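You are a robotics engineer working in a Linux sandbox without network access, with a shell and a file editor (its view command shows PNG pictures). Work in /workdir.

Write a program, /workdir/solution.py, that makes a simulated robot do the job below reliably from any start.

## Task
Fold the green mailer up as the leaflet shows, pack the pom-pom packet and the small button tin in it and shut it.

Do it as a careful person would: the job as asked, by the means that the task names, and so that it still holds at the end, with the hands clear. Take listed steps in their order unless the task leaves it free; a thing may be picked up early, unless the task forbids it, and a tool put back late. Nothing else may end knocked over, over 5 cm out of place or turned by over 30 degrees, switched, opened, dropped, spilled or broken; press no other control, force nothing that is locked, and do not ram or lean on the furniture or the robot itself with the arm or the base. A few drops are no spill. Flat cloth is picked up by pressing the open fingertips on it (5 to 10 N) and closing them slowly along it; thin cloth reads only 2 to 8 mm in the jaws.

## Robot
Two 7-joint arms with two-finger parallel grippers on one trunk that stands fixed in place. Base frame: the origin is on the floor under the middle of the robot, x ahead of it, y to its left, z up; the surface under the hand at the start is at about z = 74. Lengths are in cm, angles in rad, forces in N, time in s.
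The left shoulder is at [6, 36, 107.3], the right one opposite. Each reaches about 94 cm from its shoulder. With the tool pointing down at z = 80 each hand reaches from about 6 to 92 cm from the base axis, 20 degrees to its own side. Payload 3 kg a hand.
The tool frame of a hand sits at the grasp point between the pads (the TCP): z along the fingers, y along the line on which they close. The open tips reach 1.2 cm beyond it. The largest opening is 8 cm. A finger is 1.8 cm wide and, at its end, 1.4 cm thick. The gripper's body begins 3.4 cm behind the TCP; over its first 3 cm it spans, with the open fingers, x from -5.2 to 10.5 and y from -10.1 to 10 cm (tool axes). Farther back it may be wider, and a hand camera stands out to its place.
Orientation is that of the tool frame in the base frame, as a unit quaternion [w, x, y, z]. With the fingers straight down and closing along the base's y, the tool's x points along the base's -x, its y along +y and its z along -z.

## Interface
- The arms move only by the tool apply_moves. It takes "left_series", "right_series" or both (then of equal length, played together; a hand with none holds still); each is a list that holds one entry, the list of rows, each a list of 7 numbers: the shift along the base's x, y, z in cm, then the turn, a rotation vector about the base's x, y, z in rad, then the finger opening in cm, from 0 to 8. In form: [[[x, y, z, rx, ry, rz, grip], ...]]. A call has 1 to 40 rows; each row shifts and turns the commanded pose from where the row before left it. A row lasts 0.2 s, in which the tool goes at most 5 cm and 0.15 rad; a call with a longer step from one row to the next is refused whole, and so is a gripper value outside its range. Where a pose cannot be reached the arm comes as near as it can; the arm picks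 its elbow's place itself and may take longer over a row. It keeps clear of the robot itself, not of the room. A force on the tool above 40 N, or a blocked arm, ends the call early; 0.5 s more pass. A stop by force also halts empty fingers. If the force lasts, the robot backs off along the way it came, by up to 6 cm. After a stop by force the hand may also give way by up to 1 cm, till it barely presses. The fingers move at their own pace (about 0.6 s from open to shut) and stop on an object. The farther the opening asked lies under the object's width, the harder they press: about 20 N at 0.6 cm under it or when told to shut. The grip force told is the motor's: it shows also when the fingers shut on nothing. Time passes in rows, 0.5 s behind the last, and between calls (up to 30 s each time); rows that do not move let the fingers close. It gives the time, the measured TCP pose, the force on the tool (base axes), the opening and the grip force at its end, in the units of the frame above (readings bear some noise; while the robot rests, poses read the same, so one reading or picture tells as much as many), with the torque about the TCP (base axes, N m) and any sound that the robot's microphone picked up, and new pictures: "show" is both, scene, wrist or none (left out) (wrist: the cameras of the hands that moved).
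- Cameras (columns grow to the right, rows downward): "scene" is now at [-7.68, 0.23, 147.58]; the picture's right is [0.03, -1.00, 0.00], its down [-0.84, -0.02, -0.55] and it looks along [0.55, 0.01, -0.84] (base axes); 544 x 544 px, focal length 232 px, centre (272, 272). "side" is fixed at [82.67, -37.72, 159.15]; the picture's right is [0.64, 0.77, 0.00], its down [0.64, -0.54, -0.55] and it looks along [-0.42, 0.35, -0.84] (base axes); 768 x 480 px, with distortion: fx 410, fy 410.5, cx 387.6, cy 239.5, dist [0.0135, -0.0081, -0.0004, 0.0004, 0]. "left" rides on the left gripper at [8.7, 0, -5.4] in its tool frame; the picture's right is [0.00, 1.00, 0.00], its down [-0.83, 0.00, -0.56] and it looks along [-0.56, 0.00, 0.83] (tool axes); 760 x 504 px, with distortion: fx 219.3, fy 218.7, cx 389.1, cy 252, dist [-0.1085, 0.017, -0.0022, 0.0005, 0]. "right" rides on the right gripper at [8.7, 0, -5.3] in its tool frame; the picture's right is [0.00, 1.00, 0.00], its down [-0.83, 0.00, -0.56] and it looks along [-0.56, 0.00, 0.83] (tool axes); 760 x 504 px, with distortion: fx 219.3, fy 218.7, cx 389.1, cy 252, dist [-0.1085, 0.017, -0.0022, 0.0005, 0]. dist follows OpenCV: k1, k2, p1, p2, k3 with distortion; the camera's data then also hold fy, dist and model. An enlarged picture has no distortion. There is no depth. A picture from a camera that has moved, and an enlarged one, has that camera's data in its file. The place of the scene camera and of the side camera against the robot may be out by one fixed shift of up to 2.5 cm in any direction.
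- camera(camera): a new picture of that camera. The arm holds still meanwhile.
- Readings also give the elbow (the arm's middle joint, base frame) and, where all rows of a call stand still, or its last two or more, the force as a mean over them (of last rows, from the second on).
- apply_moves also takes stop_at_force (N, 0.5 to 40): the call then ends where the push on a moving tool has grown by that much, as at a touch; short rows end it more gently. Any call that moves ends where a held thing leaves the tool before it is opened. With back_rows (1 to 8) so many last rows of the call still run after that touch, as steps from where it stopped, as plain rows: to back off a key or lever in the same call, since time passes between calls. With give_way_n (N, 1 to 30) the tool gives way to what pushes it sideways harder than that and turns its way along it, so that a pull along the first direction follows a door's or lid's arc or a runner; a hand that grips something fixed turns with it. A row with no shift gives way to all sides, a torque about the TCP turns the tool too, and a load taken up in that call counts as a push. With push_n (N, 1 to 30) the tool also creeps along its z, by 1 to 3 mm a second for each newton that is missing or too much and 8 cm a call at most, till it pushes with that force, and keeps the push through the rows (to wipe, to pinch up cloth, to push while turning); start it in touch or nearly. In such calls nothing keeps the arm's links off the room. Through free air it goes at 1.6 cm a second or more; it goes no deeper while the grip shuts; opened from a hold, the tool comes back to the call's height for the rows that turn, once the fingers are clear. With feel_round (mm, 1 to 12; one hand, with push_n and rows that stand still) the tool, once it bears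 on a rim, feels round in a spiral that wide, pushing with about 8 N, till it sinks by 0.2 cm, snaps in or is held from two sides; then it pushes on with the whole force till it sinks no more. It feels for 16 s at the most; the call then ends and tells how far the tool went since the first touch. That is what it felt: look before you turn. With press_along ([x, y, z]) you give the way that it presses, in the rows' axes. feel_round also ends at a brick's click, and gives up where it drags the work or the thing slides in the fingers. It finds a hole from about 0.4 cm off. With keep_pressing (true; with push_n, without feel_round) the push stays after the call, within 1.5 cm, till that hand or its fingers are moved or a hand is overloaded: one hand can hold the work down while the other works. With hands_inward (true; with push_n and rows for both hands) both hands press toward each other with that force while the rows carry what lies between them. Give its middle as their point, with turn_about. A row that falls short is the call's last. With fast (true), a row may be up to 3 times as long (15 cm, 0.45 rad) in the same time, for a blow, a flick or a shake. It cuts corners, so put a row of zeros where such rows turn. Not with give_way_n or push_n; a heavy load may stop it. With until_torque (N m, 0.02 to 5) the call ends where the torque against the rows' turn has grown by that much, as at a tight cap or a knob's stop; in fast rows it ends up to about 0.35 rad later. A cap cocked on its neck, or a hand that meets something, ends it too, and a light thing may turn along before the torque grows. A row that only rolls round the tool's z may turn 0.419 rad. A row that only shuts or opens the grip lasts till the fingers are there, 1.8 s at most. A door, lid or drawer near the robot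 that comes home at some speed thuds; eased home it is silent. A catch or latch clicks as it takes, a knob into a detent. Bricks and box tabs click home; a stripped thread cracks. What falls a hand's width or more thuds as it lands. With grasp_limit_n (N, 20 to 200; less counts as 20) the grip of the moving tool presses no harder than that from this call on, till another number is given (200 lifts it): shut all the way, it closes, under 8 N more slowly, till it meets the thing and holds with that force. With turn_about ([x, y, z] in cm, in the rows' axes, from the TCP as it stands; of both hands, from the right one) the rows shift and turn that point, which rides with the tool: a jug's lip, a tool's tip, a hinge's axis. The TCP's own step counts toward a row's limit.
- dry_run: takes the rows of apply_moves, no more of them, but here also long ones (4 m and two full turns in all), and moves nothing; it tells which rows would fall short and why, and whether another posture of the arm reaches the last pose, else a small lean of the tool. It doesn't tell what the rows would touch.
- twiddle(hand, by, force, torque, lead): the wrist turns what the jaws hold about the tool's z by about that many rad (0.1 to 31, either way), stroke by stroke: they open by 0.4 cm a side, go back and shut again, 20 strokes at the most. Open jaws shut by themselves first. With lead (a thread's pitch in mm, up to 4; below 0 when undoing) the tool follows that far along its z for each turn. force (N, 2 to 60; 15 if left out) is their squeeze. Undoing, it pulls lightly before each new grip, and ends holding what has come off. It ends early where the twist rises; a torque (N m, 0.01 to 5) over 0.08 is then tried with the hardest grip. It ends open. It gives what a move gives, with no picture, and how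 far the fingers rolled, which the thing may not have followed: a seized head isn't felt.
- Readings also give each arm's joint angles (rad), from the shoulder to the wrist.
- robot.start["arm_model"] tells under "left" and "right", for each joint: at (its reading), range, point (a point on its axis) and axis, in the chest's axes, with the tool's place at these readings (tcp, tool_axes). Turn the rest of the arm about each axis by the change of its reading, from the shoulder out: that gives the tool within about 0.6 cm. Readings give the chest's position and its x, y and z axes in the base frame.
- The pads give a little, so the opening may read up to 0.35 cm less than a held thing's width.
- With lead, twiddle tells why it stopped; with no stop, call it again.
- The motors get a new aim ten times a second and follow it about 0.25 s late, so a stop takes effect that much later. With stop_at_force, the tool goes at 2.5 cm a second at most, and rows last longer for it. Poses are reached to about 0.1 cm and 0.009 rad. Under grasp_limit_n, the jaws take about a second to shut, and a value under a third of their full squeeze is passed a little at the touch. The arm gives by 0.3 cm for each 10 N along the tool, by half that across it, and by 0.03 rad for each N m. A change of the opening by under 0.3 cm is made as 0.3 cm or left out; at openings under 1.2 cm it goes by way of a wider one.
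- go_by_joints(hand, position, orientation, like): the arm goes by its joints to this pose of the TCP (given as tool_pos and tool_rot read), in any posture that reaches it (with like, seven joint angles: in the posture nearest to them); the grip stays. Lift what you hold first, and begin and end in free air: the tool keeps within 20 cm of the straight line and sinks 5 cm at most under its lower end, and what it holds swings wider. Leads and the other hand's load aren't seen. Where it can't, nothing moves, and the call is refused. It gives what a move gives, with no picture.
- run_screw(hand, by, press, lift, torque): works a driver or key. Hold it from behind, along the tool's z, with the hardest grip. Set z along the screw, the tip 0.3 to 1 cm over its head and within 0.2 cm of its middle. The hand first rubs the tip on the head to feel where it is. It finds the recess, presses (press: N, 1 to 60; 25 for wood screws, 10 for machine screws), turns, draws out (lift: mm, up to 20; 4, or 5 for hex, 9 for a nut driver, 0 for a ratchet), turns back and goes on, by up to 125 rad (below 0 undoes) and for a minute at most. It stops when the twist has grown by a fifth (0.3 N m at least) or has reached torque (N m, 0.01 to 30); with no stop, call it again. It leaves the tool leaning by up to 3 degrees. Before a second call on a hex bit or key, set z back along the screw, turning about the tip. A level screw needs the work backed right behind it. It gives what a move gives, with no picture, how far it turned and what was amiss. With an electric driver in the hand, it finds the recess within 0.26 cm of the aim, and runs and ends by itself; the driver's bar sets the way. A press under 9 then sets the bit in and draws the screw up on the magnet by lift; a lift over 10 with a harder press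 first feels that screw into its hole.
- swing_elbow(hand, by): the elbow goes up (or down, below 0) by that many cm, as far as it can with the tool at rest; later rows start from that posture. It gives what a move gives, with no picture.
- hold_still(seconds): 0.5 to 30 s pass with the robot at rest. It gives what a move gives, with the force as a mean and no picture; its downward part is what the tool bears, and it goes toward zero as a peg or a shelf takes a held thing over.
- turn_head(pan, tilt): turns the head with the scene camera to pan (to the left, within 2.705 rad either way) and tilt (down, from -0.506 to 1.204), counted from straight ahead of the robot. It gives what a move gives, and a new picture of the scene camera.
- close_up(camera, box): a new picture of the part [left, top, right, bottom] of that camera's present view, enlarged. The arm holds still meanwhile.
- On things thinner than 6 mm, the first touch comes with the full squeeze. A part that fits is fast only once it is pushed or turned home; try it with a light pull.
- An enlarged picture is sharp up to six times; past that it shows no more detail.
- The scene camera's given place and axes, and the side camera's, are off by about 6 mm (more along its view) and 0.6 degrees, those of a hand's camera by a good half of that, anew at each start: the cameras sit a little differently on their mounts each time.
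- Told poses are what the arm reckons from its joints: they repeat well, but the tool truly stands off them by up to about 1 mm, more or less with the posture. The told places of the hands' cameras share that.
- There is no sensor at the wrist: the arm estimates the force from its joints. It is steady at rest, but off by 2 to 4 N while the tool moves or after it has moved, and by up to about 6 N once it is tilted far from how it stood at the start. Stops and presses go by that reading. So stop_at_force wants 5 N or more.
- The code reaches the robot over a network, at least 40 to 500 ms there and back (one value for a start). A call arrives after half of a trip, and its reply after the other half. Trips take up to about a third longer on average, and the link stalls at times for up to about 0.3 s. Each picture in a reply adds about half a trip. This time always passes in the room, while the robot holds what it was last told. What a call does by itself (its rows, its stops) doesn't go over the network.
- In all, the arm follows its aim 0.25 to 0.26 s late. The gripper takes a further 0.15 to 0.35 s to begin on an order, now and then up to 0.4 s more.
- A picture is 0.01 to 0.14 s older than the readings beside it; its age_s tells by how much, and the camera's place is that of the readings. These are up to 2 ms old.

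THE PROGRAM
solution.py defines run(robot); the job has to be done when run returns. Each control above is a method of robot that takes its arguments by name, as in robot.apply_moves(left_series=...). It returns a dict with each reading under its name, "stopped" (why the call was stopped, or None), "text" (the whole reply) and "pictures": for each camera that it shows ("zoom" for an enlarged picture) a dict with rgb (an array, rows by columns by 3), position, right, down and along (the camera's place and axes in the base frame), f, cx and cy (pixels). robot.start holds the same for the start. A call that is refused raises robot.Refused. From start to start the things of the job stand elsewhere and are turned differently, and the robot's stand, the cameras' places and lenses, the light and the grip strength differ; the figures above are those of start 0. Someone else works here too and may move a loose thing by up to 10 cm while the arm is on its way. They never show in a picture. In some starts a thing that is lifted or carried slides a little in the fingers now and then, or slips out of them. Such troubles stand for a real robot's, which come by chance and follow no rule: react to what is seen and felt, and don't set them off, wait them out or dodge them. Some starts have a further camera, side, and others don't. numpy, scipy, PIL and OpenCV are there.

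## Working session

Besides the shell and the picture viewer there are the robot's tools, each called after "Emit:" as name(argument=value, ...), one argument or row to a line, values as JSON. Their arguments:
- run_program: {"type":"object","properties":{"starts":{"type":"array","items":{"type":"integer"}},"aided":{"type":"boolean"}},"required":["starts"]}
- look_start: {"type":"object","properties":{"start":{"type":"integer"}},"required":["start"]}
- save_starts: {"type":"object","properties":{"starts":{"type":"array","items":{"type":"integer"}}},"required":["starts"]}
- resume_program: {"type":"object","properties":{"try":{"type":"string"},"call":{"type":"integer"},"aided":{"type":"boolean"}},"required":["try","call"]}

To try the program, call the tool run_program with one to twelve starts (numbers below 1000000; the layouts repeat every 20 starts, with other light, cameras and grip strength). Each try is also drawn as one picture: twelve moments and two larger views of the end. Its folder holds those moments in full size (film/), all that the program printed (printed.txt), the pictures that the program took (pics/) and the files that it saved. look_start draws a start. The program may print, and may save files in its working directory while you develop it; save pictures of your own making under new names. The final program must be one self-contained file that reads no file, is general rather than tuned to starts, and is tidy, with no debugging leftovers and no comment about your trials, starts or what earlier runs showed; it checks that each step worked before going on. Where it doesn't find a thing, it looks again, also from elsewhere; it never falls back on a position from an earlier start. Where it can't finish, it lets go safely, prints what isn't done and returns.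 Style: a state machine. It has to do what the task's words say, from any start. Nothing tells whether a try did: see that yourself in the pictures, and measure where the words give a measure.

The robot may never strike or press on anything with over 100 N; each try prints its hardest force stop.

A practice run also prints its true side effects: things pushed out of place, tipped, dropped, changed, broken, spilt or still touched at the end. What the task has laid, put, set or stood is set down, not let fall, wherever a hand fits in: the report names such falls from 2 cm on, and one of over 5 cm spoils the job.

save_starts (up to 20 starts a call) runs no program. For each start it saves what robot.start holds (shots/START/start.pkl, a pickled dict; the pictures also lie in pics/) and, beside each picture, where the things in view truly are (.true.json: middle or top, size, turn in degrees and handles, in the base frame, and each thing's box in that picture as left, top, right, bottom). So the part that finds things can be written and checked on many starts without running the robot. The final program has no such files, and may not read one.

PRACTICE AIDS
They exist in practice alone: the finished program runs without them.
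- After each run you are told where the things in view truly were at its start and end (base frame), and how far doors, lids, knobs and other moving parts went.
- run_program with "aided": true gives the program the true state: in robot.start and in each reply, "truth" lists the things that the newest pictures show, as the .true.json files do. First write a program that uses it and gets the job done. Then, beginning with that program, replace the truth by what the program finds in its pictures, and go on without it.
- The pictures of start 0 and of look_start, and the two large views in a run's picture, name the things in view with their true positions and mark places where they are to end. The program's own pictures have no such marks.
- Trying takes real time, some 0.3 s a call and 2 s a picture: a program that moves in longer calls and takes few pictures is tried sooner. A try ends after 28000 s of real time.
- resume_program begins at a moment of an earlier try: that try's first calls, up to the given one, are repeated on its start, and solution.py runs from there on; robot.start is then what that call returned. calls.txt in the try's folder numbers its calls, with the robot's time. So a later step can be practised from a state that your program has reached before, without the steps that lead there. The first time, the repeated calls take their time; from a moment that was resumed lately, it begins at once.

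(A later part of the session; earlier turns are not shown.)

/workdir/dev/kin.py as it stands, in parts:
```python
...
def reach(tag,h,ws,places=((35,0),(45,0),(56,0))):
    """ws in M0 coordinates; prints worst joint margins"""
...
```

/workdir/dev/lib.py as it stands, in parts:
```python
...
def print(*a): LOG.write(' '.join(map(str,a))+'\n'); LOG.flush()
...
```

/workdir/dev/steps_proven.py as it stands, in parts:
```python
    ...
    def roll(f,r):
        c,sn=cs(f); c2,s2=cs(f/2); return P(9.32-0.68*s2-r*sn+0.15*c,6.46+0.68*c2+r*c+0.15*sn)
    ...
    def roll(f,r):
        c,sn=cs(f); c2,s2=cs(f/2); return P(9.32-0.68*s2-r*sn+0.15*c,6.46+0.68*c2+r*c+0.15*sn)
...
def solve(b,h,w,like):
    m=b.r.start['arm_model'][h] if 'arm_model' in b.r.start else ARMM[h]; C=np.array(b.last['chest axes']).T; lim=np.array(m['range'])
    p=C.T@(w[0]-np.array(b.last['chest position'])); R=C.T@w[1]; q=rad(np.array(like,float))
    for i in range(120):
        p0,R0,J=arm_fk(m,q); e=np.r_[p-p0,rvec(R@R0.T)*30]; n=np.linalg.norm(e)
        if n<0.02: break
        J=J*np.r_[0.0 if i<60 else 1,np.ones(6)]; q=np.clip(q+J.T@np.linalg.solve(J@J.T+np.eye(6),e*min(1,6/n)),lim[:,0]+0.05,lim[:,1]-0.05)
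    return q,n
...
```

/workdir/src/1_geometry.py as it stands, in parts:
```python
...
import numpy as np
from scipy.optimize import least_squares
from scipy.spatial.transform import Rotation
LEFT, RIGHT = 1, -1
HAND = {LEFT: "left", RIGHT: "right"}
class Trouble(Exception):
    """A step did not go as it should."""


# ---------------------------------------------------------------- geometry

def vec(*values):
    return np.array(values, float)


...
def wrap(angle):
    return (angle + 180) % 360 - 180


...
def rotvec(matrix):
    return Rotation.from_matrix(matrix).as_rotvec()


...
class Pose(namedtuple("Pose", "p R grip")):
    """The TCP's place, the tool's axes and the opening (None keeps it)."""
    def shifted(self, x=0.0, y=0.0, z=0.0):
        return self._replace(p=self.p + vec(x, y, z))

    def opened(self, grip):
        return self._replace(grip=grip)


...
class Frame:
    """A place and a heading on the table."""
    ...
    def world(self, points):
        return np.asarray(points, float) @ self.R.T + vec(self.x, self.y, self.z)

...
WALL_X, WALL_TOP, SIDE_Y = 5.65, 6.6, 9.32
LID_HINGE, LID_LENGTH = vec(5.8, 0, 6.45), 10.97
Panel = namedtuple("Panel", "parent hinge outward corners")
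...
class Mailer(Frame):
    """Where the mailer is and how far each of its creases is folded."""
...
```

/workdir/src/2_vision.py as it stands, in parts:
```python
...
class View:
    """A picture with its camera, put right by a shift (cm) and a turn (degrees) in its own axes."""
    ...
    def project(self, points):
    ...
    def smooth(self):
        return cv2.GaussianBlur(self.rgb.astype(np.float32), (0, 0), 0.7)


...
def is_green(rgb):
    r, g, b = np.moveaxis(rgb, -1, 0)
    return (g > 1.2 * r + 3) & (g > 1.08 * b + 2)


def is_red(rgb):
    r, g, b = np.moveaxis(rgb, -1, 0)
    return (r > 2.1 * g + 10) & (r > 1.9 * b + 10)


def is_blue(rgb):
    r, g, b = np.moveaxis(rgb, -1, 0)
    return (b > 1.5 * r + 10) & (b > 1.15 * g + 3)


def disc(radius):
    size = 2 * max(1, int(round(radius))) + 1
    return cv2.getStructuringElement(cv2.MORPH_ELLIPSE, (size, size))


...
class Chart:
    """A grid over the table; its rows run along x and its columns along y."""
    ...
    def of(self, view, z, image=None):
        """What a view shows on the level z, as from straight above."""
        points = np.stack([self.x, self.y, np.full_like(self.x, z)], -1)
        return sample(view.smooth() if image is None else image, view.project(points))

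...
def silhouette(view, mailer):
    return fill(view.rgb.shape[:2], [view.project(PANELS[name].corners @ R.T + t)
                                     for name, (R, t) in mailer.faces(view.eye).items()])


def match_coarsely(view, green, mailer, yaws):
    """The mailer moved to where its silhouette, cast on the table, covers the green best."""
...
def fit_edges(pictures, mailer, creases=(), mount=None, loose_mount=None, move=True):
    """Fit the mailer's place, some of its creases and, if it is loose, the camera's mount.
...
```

```bash
cd /workdir; cat > src/3_arms.py <<'E'

# ---------------------------------------------------------------- the arms

class Arms:
    """Moves the hands through poses and keeps the latest readings."""

    def __init__(self, robot):
        self.robot, self.reading = robot, robot.start
        self.model = robot.start["arm_model"]
        self.aim = {side: self.pose(side) for side in HAND}

    def read(self, side, name):
        return np.asarray(self.reading[f"{HAND[side]}_{name}"], float)

    def pose(self, side):
        R = Rotation.from_quat(np.roll(self.read(side, "tool_rot"), -1)).as_matrix()
        return Pose(self.read(side, "tool_pos"), R, float(np.clip(self.read(side, "opening"), 0, 8)))

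    def force(self, side):
        return self.read(side, "contact_force")

    def take_stock(self, side):
        self.aim[side] = self.pose(side).opened(self.aim[side].grip)

    def wait(self, seconds):
        self.reading = self.robot.hold_still(seconds=seconds)

    def rows_through(self, paths, speed, spin):
        """Cut the paths into rows; gives for each hand the rows and the poses that they reach."""
        rows, poses = {side: [] for side in paths}, {side: [self.aim[side]] for side in paths}
        for goals in zip(*paths.values()):
            legs = {side: (poses[side][-1], goal) for side, goal in zip(paths, goals)}
            steps = {side: np.r_[b.p - a.p, rotvec(b.R @ a.R.T)] for side, (a, b) in legs.items()}
            count = max(max(np.linalg.norm(d[:3]) / speed, np.linalg.norm(d[3:]) / spin) for d in steps.values())
            count = max(1, int(np.ceil(count - 1e-6)))
            for side, (a, b) in legs.items():
                grip, step = float(a.grip if b.grip is None else b.grip), steps[side] / count
                rows[side] += [[*map(float, step), grip]] * count
                poses[side] += [Pose(a.p + step[:3] * i, Rotation.from_rotvec(step[3:] * i).as_matrix() @ a.R, grip)
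                                for i in range(1, count + 1)]
        return rows, poses

    def move_both(self, paths, speed=3.0, spin=0.14, **options):
        """Play paths of equal length, at most so many cm and rad a row. True if a touch ended them."""
        rows, poses = self.rows_through(paths, speed, spin)
        for first in range(0, len(next(iter(rows.values()))), 40):
            series = {f"{HAND[side]}_series": [rows[side][first:first + 40]] for side in paths}
            self.reading = self.robot.apply_moves(**series, **options)
            for side in paths:
                self.aim[side] = poses[side][:first + 41][-1]
            stop = self.reading["stopped"]
            if stop:
                for side in HAND if "limit" in stop else paths:
                    self.take_stock(side)
                if "left the tool" in stop:
                    raise Dropped(stop)
                if "stop_at_force" in options:
                    return True
                raise Trouble(stop)
            for side in paths:
                if f"{HAND[side]} hand out of reach" in self.reading["text"]:
                    wanted = self.aim[side]
                    self.take_stock(side)
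                    if np.linalg.norm(self.aim[side].p - wanted.p) > 1.5:
                        raise Trouble(f"the {HAND[side]} hand can't reach")
        return False

    def move(self, side, *path, **options):
        return self.move_both({side: path}, **options)

    def open(self, side, grip, **options):
        try:
            self.move(side, self.aim[side].opened(grip), **options)
        except Dropped:
            self.move(side, self.aim[side].opened(grip), **options)

    def forward(self, side, joints):
        """The tool's place and axes in the chest's frame, and their derivatives by the joints."""
        model = self.model[HAND[side]]
        R, t, points, axes = np.eye(3), np.zeros(3), [], []
        for point, axis, change in zip(np.array(model["point"]), np.array(model["axis"]), joints - model["at"]):
            points.append(R @ point + t)
            axes.append(R @ axis)
            link = Rotation.from_rotvec(axis * change).as_matrix()
            R, t = R @ link, t + R @ (point - link @ point)
        p = R @ model["tcp"] + t
        return p, R @ np.transpose(model["tool_axes"]), np.r_[np.cross(axes, p - points).T, np.transpose(axes) * 30]

    def posture(self, side, pose, like):
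        """Joint angles near the given ones that reach a pose; the shoulder stays if it can."""
        chest = np.array(self.reading["chest axes"])
        p, R = chest @ (pose.p - self.reading["chest position"]), chest @ pose.R
        low, high = np.transpose(self.model[HAND[side]]["range"])
        joints = np.radians(vec(*like))
        for step in range(120):
            at, axes, slopes = self.forward(side, joints)
            miss = np.r_[p - at, rotvec(R @ axes.T) * 30]
            if np.linalg.norm(miss) < 0.02:
                break
            slopes[:, 0] *= step >= 60
            change = slopes.T @ np.linalg.solve(slopes @ slopes.T + np.eye(6), miss * min(1, 6 / np.linalg.norm(miss)))
            joints = np.clip(joints + change, low + 0.05, high - 0.05)
        return joints

    def swing(self, side, pose, like):
        """Go to a pose in free air by the joints, into a posture like the given one."""
        joints = self.posture(side, pose, like)
        for _ in range(3):
            self.reading = self.robot.go_by_joints(
                hand=HAND[side], position=pose.p.tolist(), like=joints.tolist(),
                orientation=np.roll(Rotation.from_matrix(pose.R).as_quat(), 1).tolist())
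            self.take_stock(side)
            if np.linalg.norm(self.aim[side].p - pose.p) < 0.5:
                return
        raise Trouble(f"the {HAND[side]} arm can't take its posture")

    def press(self, side, pose, newtons):
        """Come down on a pose that just touches, and bear on it with a steady force."""
        def sag(force):
            return pose.R @ (vec(0.02, 0.02, 0.032) * (force @ pose.R))

        self.move(side, pose.shifted(z=0.8), speed=1.5)
        self.wait(0.5)
        idle, wanted = self.force(side), vec(0, 0, newtons)
        self.move(side, pose, pose.shifted(*-0.75 * sag(wanted)), speed=0.2)
        for _ in range(4):
            missing = wanted - (self.force(side) - idle)
            if abs(missing).max() < 2:
                break
            self.move(side, self.aim[side].shifted(*-0.8 * sag(missing)), speed=0.15)
        if self.force(side)[2] - idle[2] < newtons / 2:
            raise Trouble(f"the {HAND[side]} hand found nothing to bear on")

    def hover(self, side, gap):
        """Feel for the surface just under the hand, then hold the fingertips that far above it."""
        if not self.move(side, self.aim[side].shifted(z=-2.5), speed=0.1, stop_at_force=6):
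            raise Trouble("no table under the hand")
        wanted = self.pose(side).p[2] + gap
        self.move(side, self.aim[side].shifted(z=gap + 0.3), speed=0.3)
        for _ in range(4):
            miss = wanted - self.pose(side).p[2]
            if abs(miss) < 0.03:
                break
            self.move(side, self.aim[side].shifted(z=0.85 * miss), speed=0.1)
E
python3 - <<'E'
s=open('/workdir/src/1_geometry.py').read()
s=s.replace('''    """A step did not go as it should."""
''','''    """A step did not go as it should."""


class Dropped(Trouble):
    """What a hand held has left it."""
''')
open('/workdir/src/1_geometry.py','w').write(s)
E
grep -h "STOP" runs/0[34]*/log.txt | sed 's/STOP [^ ]* //' | cut -c1-220 | sed -E 's/[0-9.]+/N/g' | sort | uniq -c | sort -rn | head; grep -h "NOTE" runs/0[34]*/log.txt | sed 's/NOTE [^ ]* //' | cut -c1-220 | sed -E 's/[0-9.]+/N/g' | sort | uniq -c | sort -rn | head -12; head -5 runs/049_start15/calls.txt | cut -c1-200; python3 - <<'E'
import pickle
d=pickle.load(open('/workdir/shots/0/start.pkl','rb')); print(d.keys()); print({k:(v if k!='rgb' else v.shape) for k,v in d['pictures']['right'].items()})
E
```

```text
     12   stopped in row N (right hand): the force on the tool passed its limit at N N (the readings are from after the stop); the commanded pose is now the measured one
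      6   stopped in row N (right hand): the held thing left the tool; the commanded pose is now the measured one
      5   stopped in row N (left hand): the force on the tool passed its limit at N N (the readings are from after the stop); the commanded pose is now the measured one
      4   N, N) stopped in row N (left hand): the force on the tool passed its limit at N N (the readings are from after the stop); the commanded pose is now the measured one
      1   stopped in row N (right hand): the force on the tool changed by as much as was asked; the commanded pose now lies on the row's line, as far along as the tool got
      1   stopped in row N (left hand): the held thing left the tool; the commanded pose is now the measured one
      1   stopped in row N (left hand): the force on the tool changed by as much as was asked; the commanded pose now lies on the row's line, as far along as the tool got
     42   hardest press of base, trunk or arm so far: N N
      2   right hand out of reach, approached as far as the arm can: row N (row N: the arm would meet the other arm; short by N cm and N rad)
      2   done hardest press of base, trunk or arm so far: N N
      1   the right forearm leant on something, up to N N / hardest press of base, trunk or arm so far: N N
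      1   right hand out of reach, approached as far as the arm can: row N (row N: the arm can't take that pose from this posture; short by N cm and N rad)
      1   heard: thud
      1   heard: click, click
1 0.1 s camera
2 3.7 s apply_moves
3 5.0 s apply_moves
4 6.1 s hold_still
5 8.2 s apply_moves
dict_keys(['stopped', 'text', 'time_s', 'left_tool_pos', 'left_tool_rot', 'left_contact_force', 'left_ft_torque', 'left_opening', 'left_grip_force', 'left_joint angles', 'left_elbow', 'right_tool_pos', 'right_tool_rot', 'right_contact_force', 'right_ft_torque', 'right_opening', 'right_grip_force', 'right_joint angles', 'right_elbow', 'chest position', 'chest axes', 'head pan, tilt', 'pictures', 'arm_model'])
{'position': array([ 47.5 , -21.77, 105.51]), 'right': array([-0.0012,  1.    ,  0.0034]), 'down': array([ 0.8273, -0.0009,  0.5617]), 'along': array([ 0.5617,  0.0035, -0.8273]), 'f': 219.3, 'cx': 389.1, 'cy': 252.0, 'fy': 218.7, 'dist': array([-0.1085,  0.017 , -0.0022,  0.0005,  0.    ]), 'model': 'radial', 'age_s': 0.04, 'rgb': (504, 760, 3)}
```

```bash
cd /workdir; cat >> src/2_vision.py <<'E'


# ---------------------------------------------------------------- the table and the things to pack

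Item = namedtuple("Item", "name side colour outline width spot")
ITEM_HEIGHT = 1.9
PACKET = Item("pom-pom packet", LEFT, is_red, vec((4.25, 2.4), (-4.25, 2.4), (-4.25, -2.4), (4.25, -2.4)), 4.8, (-0.6, 2.9))
TIN = Item("button tin", RIGHT, is_blue, 2.65 * vec(*map(cos_sin, range(0, 360, 15))), 5.3, (-1.2, -3.2))


def bare_table(chart, view, mailer):
    """The cells that have the colour of the table round the mailer, and those of the mailer."""
    top = chart.of(view, mailer.z)
    card = chart.of(view, mailer.z, silhouette(view, mailer))
    warmth = (top[..., 0] - top[..., 2]) / (top.sum(-1) + 30)
    ring = cv2.dilate(card, disc(4 / chart.step)) > cv2.dilate(card, disc(1 / chart.step))
    ring &= top.sum(-1) > np.median(top.sum(-1)[ring]) / 2
    usual = np.percentile(warmth[ring], 60)
    return abs(warmth - usual) < 0.11, cv2.dilate(card, disc(1 / chart.step)) > 0


def find_table_edge(view, mailer):
    """The x of the table's near edge, from a view that looks toward the robot."""
    chart = Chart(0.15, (14, mailer.x + 5), (mailer.y - 32, mailer.y + 32))
    wood, card = bare_table(chart, view, mailer)
    depth = np.ones((12, 1), np.uint8)
    wood = cv2.morphologyEx(wood.astype(np.uint8), cv2.MORPH_OPEN, depth) > 0
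    first, columns = wood.argmax(0), np.arange(wood.shape[1])
    starts = chart.x[first, 0][(first > 0) & ~card[first, columns]]
    if len(starts) < 40:
        return None
    usual = max(starts, key=lambda x: (abs(starts - x) < 0.6).sum())
    return float(np.median(starts[abs(starts - usual) < 0.6]))


def find_far_limit(view, mailer, edge):
    """The x up to which the middle of the table is free."""
    chart = Chart(0.5, (edge + 20, edge + 65), (-24, 24))
    wood, card = bare_table(Chart(0.5, (edge + 20, edge + 65), (-24, 24)), view, mailer)
    taken = cv2.morphologyEx((~wood & ~card).astype(np.uint8), cv2.MORPH_OPEN, np.ones((5, 22), np.uint8))
    return float(chart.x[taken > 0].min(initial=edge + 65))


def item_silhouette(view, item, place):
    corners = [place.world(np.c_[item.outline, np.full(len(item.outline), z)]) for z in (0.6, ITEM_HEIGHT)]
    return cv2.convexHull(view.project(np.vstack(corners)).astype(np.float32))[:, 0]


def find_item(view, item, level, edge, near=None):
    """Where the item lies flat on a level: the patch of its colour that fits its shape, or None."""
    chart = Chart(0.25, (edge - 2, edge + 48), (-58, 58))
    coloured = item.colour(view.smooth()).astype(np.uint8)
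    count, patches, stats, centres = cv2.connectedComponentsWithStats(
        cv2.morphologyEx(chart.of(view, level + ITEM_HEIGHT, coloured), cv2.MORPH_CLOSE, disc(3)))
    area = cv2.contourArea(np.float32(item.outline)) / chart.step ** 2
    fits = []
    for patch in range(1, count):
        if not 0.3 < stats[patch, cv2.CC_STAT_AREA] / area < 2.5:
            continue
        guess = Frame(*chart.place(centres[patch]), level, 0.0)
        if near is None or np.hypot(guess.x - near.x, guess.y - near.y) < 3:
            cells = np.argwhere(patches == patch) * chart.step + chart.origin
            pixels = view.project(np.c_[cells, np.full(len(cells), level + ITEM_HEIGHT)])
            fits.append(fit_item(view, item, guess, cv2.convexHull(pixels.astype(np.float32))[:, 0]))
    overlap, place = max(fits, key=lambda fit: fit[0], default=(0, None))
    return place if overlap > 0.7 else None


def fit_item(view, item, guess, hull):
    def mismatch(values):
        model = item_silhouette(view, item, Frame(values[0], values[1], guess.z, 20 * values[2]))
        common = cv2.intersectConvexConvex(model, hull)[0]
        return -common / (cv2.contourArea(model) + cv2.contourArea(hull) - common)

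    start = min((vec(guess.x, guess.y, yaw / 20) for yaw in range(-90, 90, 10)), key=mismatch)
    best = minimize(mismatch, start, method="Nelder-Mead",
                    options={"initial_simplex": start + np.r_[np.zeros((1, 3)), np.eye(3) / 2], "xatol": 0.01})
    return -best.fun, Frame(best.x[0], best.x[1], guess.z, (20 * best.x[2] + 90) % 180 - 90)
E
sed -i 's/import least_squares/import least_squares, minimize/' src/1_geometry.py
sed -i 's/wood, card = bare_table(Chart(0.5, (edge + 20, edge + 65), (-24, 24)), view, mailer)/wood, card = bare_table(chart, view, mailer)/' src/2_vision.py
cat > /tmp/t.py <<'E'
import pickle,glob,time,sys,json
exec(open('/workdir/src/1_geometry.py').read()+open('/workdir/src/2_vision.py').read())
np.set_printoptions(precision=2,suppress=True,linewidth=150)
out=[]
def green(v): return np.where(is_green(v.smooth()),1,-1).astype(np.float32)
for f in sorted(glob.glob('/workdir/runs/050*/data.pkl')):
    D=pickle.load(open(f,'rb')); T=D['truth']; m=T['green mailer']
    M=Mailer(*m['centre'][:2],74,m['yaw']+90); N,mt,q=fit_edges(D['wrist'],M,loose_mount=vec(.35,.35,1,.35,.35,.35))
    v=View(D['wrist'][1],mt); e=find_table_edge(v,N); print(N,mt,e)
    for it in (PACKET,TIN): print('  ',T[[k for k in T if it.name in k][0]]['centre'],T[[k for k in T if it.name in k][0]]['yaw'],*[find_item(View(p,mt),it,74,e) for p in D['wrist']],sep='\n     ')
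E0=[28,23,36,29,43,38,33,28,34,31,27,27,22,23,23,35,38,28,34,38]
for d in sorted(glob.glob('/workdir/shots/*'),key=lambda d:int(d.split('/')[-1])):
    i=int(d.split('/')[-1]); p=pickle.load(open(d+'/start.pkl','rb'))['pictures']['scene']; T={t['name']:t for t in json.load(open(d+'/pics/000_scene.true.json'))}; m=T['green mailer']
    v=View(p); M=match_coarsely(v,green(v),Mailer(50,0,74,0),range(-180,180,5)); N=Mailer(*m['centre'][:2],74,m['yaw']+90)
    dd=vec(M.x-N.x,M.y-N.y,0); _,mh,q=fit_edges([p],N,mount=np.r_[-v.axes@dd,0,0,0],loose_mount=vec(2,2,2,.8,.8,.8),move=False); v=View(p,mh)
    o=f'{i} d={dd[:2]} {wrap(M.yaw-N.yaw):.0f} q{q:.2f} far-edge {find_far_limit(v,N,E0[i%20])-E0[i%20]:.0f}'
    for it in (PACKET,TIN):
        t=T[[k for k in T if it.name in k][0]]; F=find_item(v,it,74,E0[i%20]); o+=f' | {vec(F.x,F.y)-t["centre"][:2]} {(F.yaw-t["yaw"]+90)%180-90:.0f}' if F else ' | none'
    print(o)
E
python3 /tmp/t.py 2>&1 | sed -E 's/np.float64//g; s/([0-9]\.[0-9][0-9])[0-9]+/\1/g'
```

```text
Mailer(x=(62.17), y=(2.30), z=74, yaw=(144.43), folds={}) [-0.15  0.14 -0.7  -0.24  0.16  0.22] 17.60
  
     [64.1, 29.1, 74.9]
     -32.0
     None
     None
     None
  
     [64.0, -24.6, 74.9]
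     -9.0
     None
     None
     None
Mailer(x=(35.33), y=(4.05), z=74, yaw=(-15.88), folds={}) [ 0.01  0.07 -1.19 -0.17 -0.01 -0.03] 23.15
  
     [42.8, 40.3, 74.9]
     -169.0
     None
     Frame(x=(43.13), y=(40.46), z=74, yaw=(9.83))
     Frame(x=(43.09), y=(40.61), z=74, yaw=(4.35))
  
     [31.2, -28.9, 74.9]
     -120.0
     Frame(x=(30.85), y=(-30.36), z=74, yaw=(-72.64))
     Frame(x=(30.52), y=(-30.08), z=74, yaw=(-73.93))
     None
Mailer(x=(45.78), y=(-4.80), z=74, yaw=(1.65), folds={}) [-0.08  0.12 -0.03 -0.08  0.13 -0.05] 15.95
  
     [43.1, 25.4, 74.9]
     20.0
     None
     Frame(x=(42.95), y=(25.22), z=74, yaw=(18.91))
     Frame(x=(42.90), y=(25.36), z=74, yaw=(20.00))
  
     [46.8, -37.0, 74.9]
     -46.0
     Frame(x=(46.67), y=(-38.69), z=74, yaw=(-24.62))
     Frame(x=(46.57), y=(-38.35), z=74, yaw=(-71.34))
     None
Traceback (most recent call last):
  File "/tmp/t.py", line 13, in <module>
    i=int(d.split('/')[-1]); p=pickle.load(open(d+'/start.pkl','rb'))['pictures']['scene']; T={t['name']:t for t in json.load(open(d+'/pics/000_scene.true.json'))}; m=T['green mailer']
                                                                                               ~^^^^^^^^
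TypeError: string indices must be integers, not 'str'
```

```bash
cd /workdir; cat > /tmp/t2.py <<'E'
import pickle,glob,time,sys,json
exec(open('/workdir/src/1_geometry.py').read()+open('/workdir/src/2_vision.py').read())
out=[];o2=[]
for f in sorted(glob.glob('/workdir/runs/050*/data.pkl')):
    D=pickle.load(open(f,'rb')); T=D['truth']; m=T['green mailer']
    M=Mailer(*m['centre'][:2],74,m['yaw']+90); N,mt,q=fit_edges(D['wrist'],M,loose_mount=vec(.35,.35,1,.35,.35,.35))
    v=View(D['wrist'][1],mt); chart=Chart(0.2,(14,70),(-40,40)); wood,card=bare_table(chart,v,N); top=chart.of(v,74).astype(np.uint8)
    out.append(np.vstack([top[::-1,::-1],np.dstack([wood*255,wood*255,card*255])[::-1,::-1].astype(np.uint8)]))
    t=T['small button tin']; F=Frame(*t['centre'][:2],74,0); h=item_silhouette(v,TIN,F); c=np.int32(h.mean(0)); im=cv2.resize(v.rgb[c[1]-40:c[1]+40,c[0]-40:c[0]+40],None,fx=5,fy=5)
    cv2.polylines(im,[np.int32((h-c+40.5)*5)],True,(255,0,0)); o2.append(im)
cv2.imwrite('/tmp/s.png',np.vstack([np.hstack(out),np.hstack(o2)])[...,::-1])
print(json.load(open('/workdir/shots/0/pics/000_scene.true.json')).keys())
E
python3 /tmp/t2.py
```

```text
dict_keys(['time_s', 'things'])
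```

View /tmp/s.png

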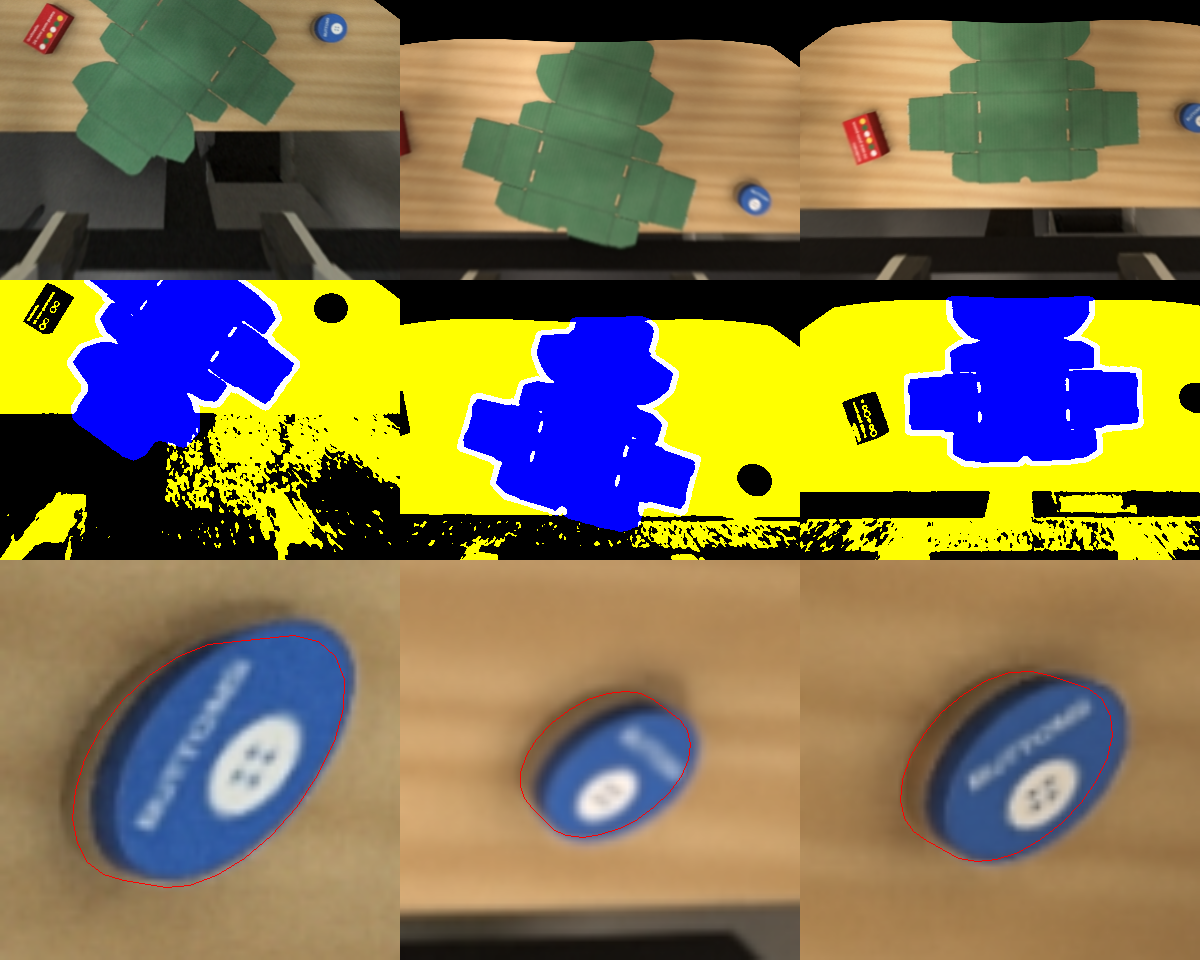

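```bash
cd /workdir; python3 - <<'E'
s=open('src/2_vision.py').read()
a=s.index('Item = namedtuple'); b=s.index('def find_item')
s=s[:a]+'''Item = namedtuple("Item", "name side colour outline band width spot")
PACKET = Item("pom-pom packet", LEFT, is_red, vec((4.25, 2.4), (-4.25, 2.4), (-4.25, -2.4), (4.25, -2.4)),
              band=(0.1, 1.9), width=4.8, spot=(-0.6, 2.9))
TIN = Item("button tin", RIGHT, is_blue, 2.7 * vec(*map(cos_sin, range(0, 360, 15))),
           band=(1.8, 2.3), width=5.3, spot=(-1.2, -3.2))


def woodiness(chart, view, mailer):
    """How like the table round the mailer each cell is, from 0 to about 1; NaN on the mailer."""
    top = chart.of(view, mailer.z)
    card = cv2.dilate(chart.of(view, mailer.z, silhouette(view, mailer)), disc(1 / chart.step))
    ring = cv2.dilate(card, disc(4 / chart.step)) > card
    light = top.sum(-1)
    usual_light = np.percentile(light[ring], 70)
    warmth = (top[..., 0] - top[..., 2]) / np.maximum(light, usual_light / 1.5)
    return np.where(card, np.nan, warmth / np.percentile(warmth[ring], 65))


def find_table_edge(view, mailer):
    """The x of the table's near edge, from a view that looks toward the robot; or None."""
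    x, y, _ = mailer.world(CENTRE)
    chart = Chart(0.1, (14, x + 2), (y - 32, y + 32))
    profile = np.nanmedian(woodiness(chart, view, mailer), 1)
    off = np.flatnonzero(profile < 0.55)
    return float(chart.x[off[-1], 0]) if len(off) and off[-1] < len(profile) - 30 else None


def find_far_limit(view, mailer, edge):
    """The x up to which the middle of the table is free."""
    chart = Chart(0.5, (edge + 2, edge + 60), (-26, 26))
    taken = (woodiness(chart, view, mailer) < 0.55).astype(np.uint8)
    taken = cv2.morphologyEx(taken, cv2.MORPH_OPEN, np.ones((3, 25), np.uint8))
    return float(chart.x[taken > 0].min(initial=edge + 60))


def item_silhouette(view, item, place):
    corners = [place.world(np.c_[item.outline, np.full(len(item.outline), z)]) for z in item.band]
    return cv2.convexHull(view.project(np.vstack(corners)).astype(np.float32))[:, 0]


'''+s[b:].replace('level + ITEM_HEIGHT','level + item.band[1]')
open('src/2_vision.py','w').write(s)
s=open('src/1_geometry.py').read()
s=s.replace('LID_HINGE, LID_LENGTH =','CENTRE = vec(5, 0, 0)  # of the flat blank\'s weight\nLID_HINGE, LID_LENGTH =')
open('src/1_geometry.py','w').write(s)
E
sed -i "s/json.load(open(d+'\/pics\/000_scene.true.json'))}/json.load(open(d+'\/pics\/000_scene.true.json'))['things']}/" /tmp/t.py; python3 /tmp/t.py 2>&1 | sed -E 's/np.float64//g; s/([0-9]\.[0-9][0-9])[0-9]+/\1/g; s/Frame//g' | grep -v '^ *$\|None'
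```

```text
Mailer(x=(62.17), y=(2.30), z=74, yaw=(144.43), folds={}) [-0.15  0.14 -0.7  -0.24  0.16  0.22] 43.39
     [64.1, 29.1, 74.9]
     -32.0
     (x=(63.88), y=(29.19), z=74, yaw=(-31.34))
     (x=(64.15), y=(29.45), z=74, yaw=(-30.50))
     [64.0, -24.6, 74.9]
     -9.0
     (x=(64.08), y=(-24.24), z=74, yaw=(-83.05))
     (x=(64.07), y=(-24.13), z=74, yaw=(-85.97))
Mailer(x=(35.33), y=(4.05), z=74, yaw=(-15.88), folds={}) [ 0.01  0.07 -1.19 -0.17 -0.01 -0.03] 23.19
     [42.8, 40.3, 74.9]
     -169.0
     (x=(43.02), y=(40.76), z=74, yaw=(12.38))
     (x=(43.01), y=(41.31), z=74, yaw=(5.71))
     [31.2, -28.9, 74.9]
     -120.0
     (x=(31.24), y=(-28.99), z=74, yaw=(-72.88))
     (x=(31.15), y=(-28.78), z=74, yaw=(-89.52))
Mailer(x=(45.78), y=(-4.80), z=74, yaw=(1.65), folds={}) [-0.08  0.12 -0.03 -0.08  0.13 -0.05] 28.09
     [43.1, 25.4, 74.9]
     20.0
     (x=(42.80), y=(25.56), z=74, yaw=(19.51))
     (x=(42.81), y=(25.70), z=74, yaw=(19.26))
     [46.8, -37.0, 74.9]
     -46.0
     (x=(46.80), y=(-37.37), z=74, yaw=(-69.52))
     (x=(46.73), y=(-37.03), z=74, yaw=(-76.79))
0 d=[ 2.1 -1.1] -2 q0.97 far-edge 50 | [0.   0.82] -6 | none
1 d=[-0.1  1. ] 1 q0.98 far-edge 49 | none | [-0.21 -0.27] 5
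2 d=[ 2.5 -0.8] -2 q0.98 far-edge 44 | none | none
3 d=[1. 0.] -1 q0.97 far-edge 50 | [0.22 0.61] 5 | none
4 d=[ 0.5 -1.1] 1 q0.97 far-edge 48 | none | [-0.35 -0.03] -81
5 d=[ 0.5 -1. ] -1 q0.98 far-edge 49 | none | none
6 d=[1.1 1. ] -1 q0.99 far-edge 50 | none | [-0.18  0.05] 80
7 d=[ 0.6 -1.6] 1 q0.97 far-edge 46 | none | [-0.56 -0.3 ] -88
8 d=[1.7 0.6] 2 q0.99 far-edge 48 | [0.37 0.55] -6 | [-0.44 -0.21] 13
9 d=[ 1.6 -0.4] -1 q0.98 far-edge 50 | [-0.05  0.61] -6 | [-0.24 -0.09] -42
10 d=[-0.2  0.4] 2 q0.99 far-edge 48 | [0.04 0.6 ] -5 | [ 0.21 -0.17] -32
11 d=[ 1.1 -0.5] -2 q0.98 far-edge 2 | none | [ 0.21 -0.23] -26
12 d=[0.4 0.2] 1 q0.98 far-edge 48 | none | [-0.19 -0.28] 27
13 d=[ 1.2 -0.8] -1 q0.98 far-edge 48 | none | [ 0.11 -0.3 ] -43
14 d=[-0.5 -0.2] 0 q0.99 far-edge 50 | none | none
15 d=[1.4 0.2] 1 q0.99 far-edge 46 | [-0.04  0.25] -6 | [-0.36 -0.11] -11
16 d=[ 1.7 -0.2] -1 q0.97 far-edge 48 | [0.47 0.16] 3 | [-0.47 -0.01] 53
17 d=[ 1.1 -0.2] -1 q0.98 far-edge 49 | [0.35 0.6 ] 3 | [-0.37 -0.1 ] -24
18 d=[ 1.4 -1. ] -3 q0.99 far-edge 42 | none | [ 0.01 -0.5 ] 18
19 d=[0.5 0.7] 0 q0.96 far-edge 48 | [0.24 0.73] -6 | none
```

```bash
cd /workdir; cat > /tmp/t2.py <<'E'
import pickle,glob,time,sys,json
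exec(open('/workdir/src/1_geometry.py').read()+open('/workdir/src/2_vision.py').read())
rows=[[],[],[],[]]
for i in range(20):
    d=f'shots/{i}'; p=pickle.load(open(d+'/start.pkl','rb'))['pictures']['scene']; T={t['name']:t for t in json.load(open(d+'/pics/000_scene.true.json'))['things']}; v=View(p)
    for k,(n,it) in enumerate((('pom-pom packet',PACKET),('small button tin',TIN))):
        b=T[n]['box']; c=((b[0]+b[2])//2,(b[1]+b[3])//2); s=np.s_[c[1]-18:c[1]+18,c[0]-18:c[0]+18]
        rows[2*k].append(v.rgb[s]); rows[2*k+1].append(np.dstack([it.colour(v.smooth())[s]*255]*3).astype(np.uint8))
im=np.vstack([np.hstack(r) for r in rows]); im=np.vstack([im[:,:360],im[:,360:]])
cv2.imwrite('/tmp/s.png',cv2.resize(im,None,fx=3,fy=3,interpolation=cv2.INTER_NEAREST)[...,::-1])
E
python3 /tmp/t2.py
```

```text
(no output)
```

View /tmp/s.png

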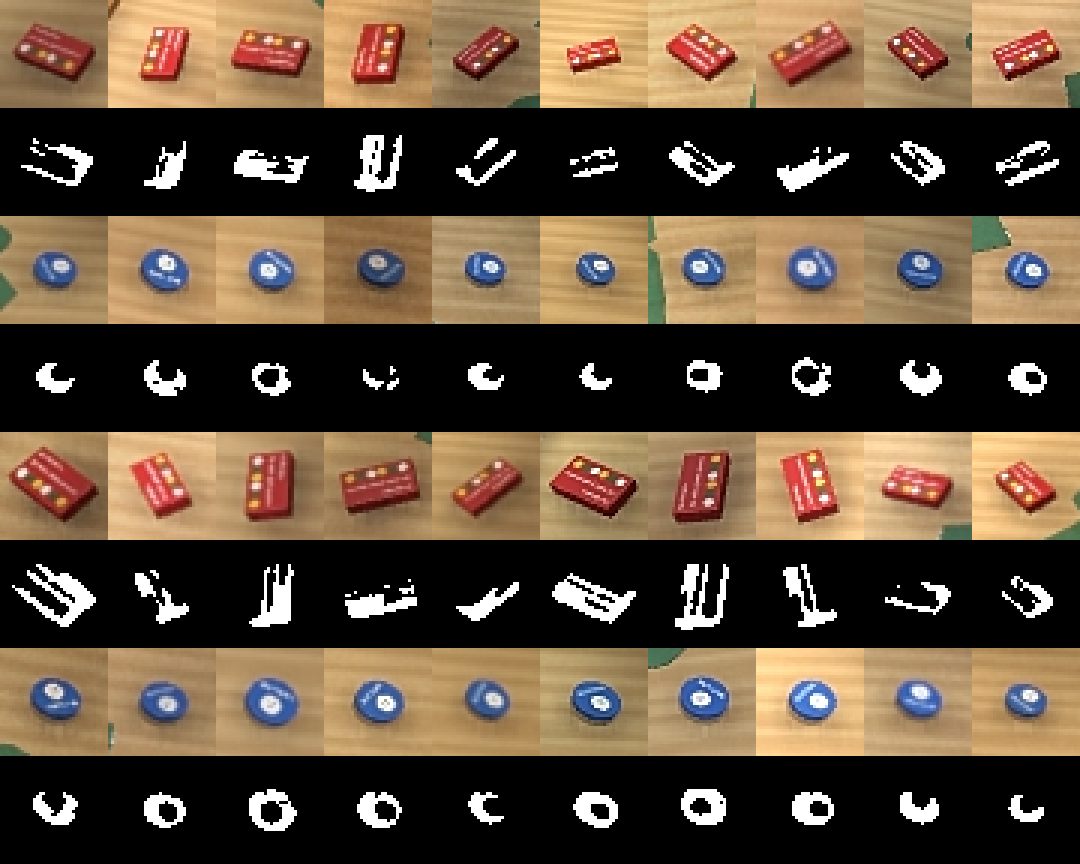

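```bash
cd /workdir; python3 - <<'E'
s=open('src/2_vision.py').read()
s=s.replace("return (r > 2.1 * g + 10) & (r > 1.9 * b + 10)","return (r > 1.45 * g + 8) & (g - b < 0.28 * (r - g))")
s=s.replace("return (b > 1.5 * r + 10) & (b > 1.15 * g + 3)","return (b > 1.2 * r + 8) & (b > 1.1 * g + 2)")
s=s.replace("cv2.MORPH_CLOSE, disc(3)))","cv2.MORPH_CLOSE, disc(5)))").replace("overlap > 0.7","overlap > 0.6")
s=s.replace("return float(chart.x[taken > 0].min(initial=edge + 60))","return float(chart.x[(taken > 0) & (chart.x > edge + 25)].min(initial=edge + 60))")
open('src/2_vision.py','w').write(s)
E
python3 /tmp/t.py 2>&1 | sed -E 's/np.float64//g; s/([0-9]\.[0-9][0-9])[0-9]+/\1/g; s/Frame//g' | grep -v '^ *$\|None' | tail -28
```

```text
     [43.1, 25.4, 74.9]
     20.0
     (x=(42.79), y=(25.59), z=74, yaw=(19.52))
     (x=(42.77), y=(25.77), z=74, yaw=(20.28))
     [46.8, -37.0, 74.9]
     -46.0
     (x=(46.80), y=(-37.02), z=74, yaw=(-62.91))
     (x=(46.84), y=(-36.94), z=74, yaw=(-77.72))
0 d=[ 2.1 -1.1] -2 q0.97 far-edge 50 | [0.18 0.87] -2 | [ 0.05 -0.3 ] 87
1 d=[-0.1  1. ] 1 q0.98 far-edge 49 | [0.37 0.74] 9 | [-0.49 -0.36] 34
2 d=[ 2.5 -0.8] -2 q0.98 far-edge 44 | [-0.25  0.69] -10 | [-0.22 -0.39] 48
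3 d=[1. 0.] -1 q0.97 far-edge 50 | [0.44 0.73] 5 | [ 0.03 -0.77] -62
4 d=[ 0.5 -1.1] 1 q0.97 far-edge 48 | [0.71 0.29] 7 | [-0.54 -0.07] -77
5 d=[ 0.5 -1. ] -1 q0.98 far-edge 49 | [0.87 0.91] -1 | [ 0.   -0.25] 74
6 d=[1.1 1. ] -1 q0.99 far-edge 50 | [0.73 0.59] -7 | [-0.42 -0.12] -81
7 d=[ 0.6 -1.6] 1 q0.97 far-edge 46 | [0.33 0.74] -5 | [-0.63 -0.34] 70
8 d=[1.7 0.6] 2 q0.99 far-edge 48 | [0.3 0.4] -5 | [-0.62 -0.17] 16
9 d=[ 1.6 -0.4] -1 q0.98 far-edge 50 | [0.07 0.53] 0 | [-0.42 -0.09] -37
10 d=[-0.2  0.4] 2 q0.99 far-edge 48 | [0.11 0.65] -2 | [ 0.06 -0.11] -22
11 d=[ 1.1 -0.5] -2 q0.98 far-edge 56 | [-0.05  1.17] -1 | [-0.06 -0.36] -26
12 d=[0.4 0.2] 1 q0.98 far-edge 48 | [0.38 0.43] 6 | [-0.5  -0.28] 36
13 d=[ 1.2 -0.8] -1 q0.98 far-edge 48 | [-0.25  0.43] 8 | [-0.2  -0.36] -46
14 d=[-0.5 -0.2] 0 q0.99 far-edge 50 | [-0.23  0.81] -14 | [-0.11 -0.56] -39
15 d=[1.4 0.2] 1 q0.99 far-edge 46 | [0.17 0.37] -3 | [-0.52 -0.07] 0
16 d=[ 1.7 -0.2] -1 q0.97 far-edge 48 | [0.45 0.26] -0 | [-0.6  -0.11] 63
17 d=[ 1.1 -0.2] -1 q0.98 far-edge 49 | [0.34 0.56] 0 | [-0.63 -0.14] -39
18 d=[ 1.4 -1. ] -3 q0.99 far-edge 42 | [0.3  0.77] -3 | [-0.26 -0.66] 38
19 d=[0.5 0.7] 0 q0.96 far-edge 48 | [0.34 0.64] -8 | [ 0.08 -0.6 ] 44
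```

```bash
cd /workdir; for r in 036 038 040 041 043 046 049; do d=$(ls -d runs/${r}_* | head -1); echo "## $d"; awk '/^def run/{f=1} f' $d/solution.py | cut -c1-330; done; cat runs/049*/log.txt | cut -c1-170 | tail -22
```

```text
## runs/036_start15
def run(robot):
    b=Bot(robot); b.grip['left']=8; M=look(b,'start'); p,R=b.cmd['left']; b.cmd['left']=(p-A(0,0,0.5),R); b.go(left=(p-A(0,0,0.8),R),v=0.1,tag='hold')
    overfold(b,M); unhold(b,M,1); M=look(b); pinch2(b,M,-1); N=Frame(51.5,0,0); drag(b,M,-1,N); unpinch(b,N,-1); M=look(b,'dragged')
    hold_side(b,M,1); ears(b,M,-1); unhold(b,M,1); M=look(b,'r'); hold_side(b,M,-1); ears(b,M,1); unhold(b,M,-1); M=look(b,'ears')
## runs/038_start15
def run(robot):
    b=Bot(robot); b.joints=True; M=look(b,'start'); pinch2(b,M,1); N=Frame(51.5,0,0); drag(b,M,1,N); unpinch(b,N,1); M=look(b,'dragged')
    hold_side(b,M,1); ears(b,M,-1); unhold(b,M,1); M=look(b,'r'); hold_side(b,M,-1); ears(b,M,1); unhold(b,M,-1); M=look(b,'ears')
    pinch2(b,M,1); b.joints=False; nudge(b,M,-1); raise_side(b,M,-1); nudge(b,M,-1); roll_side(b,M,-1)
## runs/040_start15
def run(robot):
    b=Bot(robot); b.watch='back back~ front lid Ro Rt Ri Rbe Rw'.split(); M=look(b,'start'); pinch2(b,M,1); nudge(b,M,-1); raise_side(b,M,-1); M=look(b); roll_side(b,M,-1)
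## runs/041_start15
def run(robot):
    b=Bot(robot); b.watch='back back~ front lid Lo Lt Li Rt Ri Lbe'.split(); M=look(b,'start'); b.grip['left']=0; b.go(left=(None,None,3)); p,R=b.cmd['left']; b.go(left=[(p+A(0,2,7),R),park(M,1)])
    b.joints=True; M=look(b); pinch2(b,M,-1); b.joints=False; raise_side(b,M,1,2.2); M=look(b); roll_side(b,M,1); unpinch(b,M,-1); M=look(b,'end'); b.zoom('scene',M.p(0,0,6),16)
## runs/043_start15
def run(robot):
    b=Bot(robot); b.watch='back back~ front lid Lo Lt Li Rt Ri Lbe'.split(); M=look(b,'start'); b.grip['left']=0; b.go(left=(None,None,3)); p,R=b.cmd['left']; b.go(left=[(p+A(0,2,7),R),park(M,1)])
    b.joints=True; M=look(b); pinch2(b,M,-1); b.joints=False; raise_side(b,M,1,2.2); M=look(b); roll_side(b,M,1); unpinch(b,M,-1); M=look(b,'end')
    b.watch=['lid','back','Lw','Rw','tuck']; b.joints=True
    pack(b,M,1,'pom-pom packet',4.8,(-0.6,2.9)); M=look(b)
    pack(b,M,-1,'small button tin',5.3,(-1.2,-3.2))
    b.zoom('scene',M.p(0,0,5),16)
## runs/046_start15
def run(robot):
    b=Bot(robot); b.watch=['lid','back','Lw','Rw','tuck']; M=look(b,'start')
    wall_hold(b,M,1); M=look(b); b.zoom('scene',M.p(0,0,8),20); wing(b,M,-1); wall_off(b,M,1); b.go(right=park(M,-1)); M=look(b); wall_hold(b,M,-1); M=look(b); wing(b,M,1); M=look(b); flap(b,M,1); b.zoom('scene',M.p(0,0,8),16)
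## runs/049_start15
def run(robot):
    b=Bot(robot); b.watch=['lid','back','Lw','Rw','tuck']; M=look(b,'start'); b.grip['right']=0
    wall_off(b,M,-1); M=look(b); side_hold(b,M,-1); M=look(b); close(b,M,1); side_off(b,M,-1); b.wait(10); look(b,'end'); b.zoom('scene',M.p(0,0,6),14)
<start> [51.73 -0.15] 0.4 || [51.7, -0.1, 74.2] -90 0 Lw=92 Rw=90 tuck=60 lid=-20 back=89
  press [-1.  0.  8.] [-1. -0. 12.] [-1. -1. 14.] moved [-0.06  0.05 -0.48]
[side hold] t=940 |r ERR=[0.13 0.01 0.52] 1d F=-0,-0,12 || [51.7, -0.1, 74.1] -90 0 Lw=92 Rw=90 tuck=60 lid=-20 back=89
[fork(45, 109, 14, 0)] t=957 |l F=0,2,5 || [51.7, -0.1, 74.1] -90 0 Lw=91 Rw=90 tuck=111 lid=41
[fork(55, 109, 17, 0)] t=959 |l ERR=[-0.1   0.    0.24] 0d F=-2,-0,5 || [51.7, -0.1, 74.1] -90 0 Lw=91 Rw=90 tuck=111 lid=51
[fork(60, 108, 18, 0)] t=960 |l F=-2,1,6 || [51.7, -0.1, 74.1] -90 0 Lw=91 Rw=90 tuck=110 lid=56
[lid66] t=961 |l ERR=[-0.13 -0.03  0.22] 0d F=-3,2,6 || [51.7, -0.1, 74.1] -90 0 Lw=91 Rw=90 tuck=110 lid=61
[lid72] t=962 |l ERR=[-0.15 -0.06  0.32] 0d F=-3,1,6 || [51.7, -0.1, 74.1] -90 0 Lw=91 Rw=90 tuck=106 lid=68
[lid78] t=964 |l ERR=[-0.13 -0.03  0.25] 1d F=-2,-1,7 || [51.7, -0.1, 74.1] -90 0 Lw=91 Rw=90 tuck=101 lid=75
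[lid84] t=965 |l F=3,-2,3 || [51.7, -0.1, 74.1] -90 0 Lw=91 Rw=90 tuck=98 lid=81
[lid89] t=966 |l ERR=[ 0.12 -0.    0.24] 0d F=4,1,6 || [51.7, -0.1, 74.1] -90 0 Lw=91 Rw=90 tuck=94 lid=85
[lid93] t=967 |l ERR=[0.11 0.01 0.29] 1d F=4,1,7 || [51.7, -0.1, 74.1] -89 0 Lw=91 Rw=90 tuck=88 lid=91
[lid96] t=968 |l ERR=[ 0.21 -0.02  0.55] 1d F=0,3,12 || [51.7, -0.1, 74.1] -89 0 Lw=91 Rw=90 tuck=88 lid=91
[held] t=975 |l ERR=[ 0.22 -0.01  0.54] 1d F=-0,1,12 |r ERR=[0.06 0.   0.51] 1d F=-0,0,12 || [51.7, -0.1, 74.1] -89 0 Lw=91 Rw=90 tuck=88 lid=91
[off] t=977 |l F=2,-0,-0 || [51.7, -0.1, 74.1] -89 0 Lw=91 Rw=90 tuck=88 lid=91
<closed> [51.67 -0.07] 0.7 || [51.7, -0.1, 74.1] -89 0 Lw=91 Rw=90 tuck=88 lid=91 back=91
<end> [51.7 -0.1] 0.6 || [51.7, -0.1, 74.1] -89 0 Lw=91 Rw=90
```

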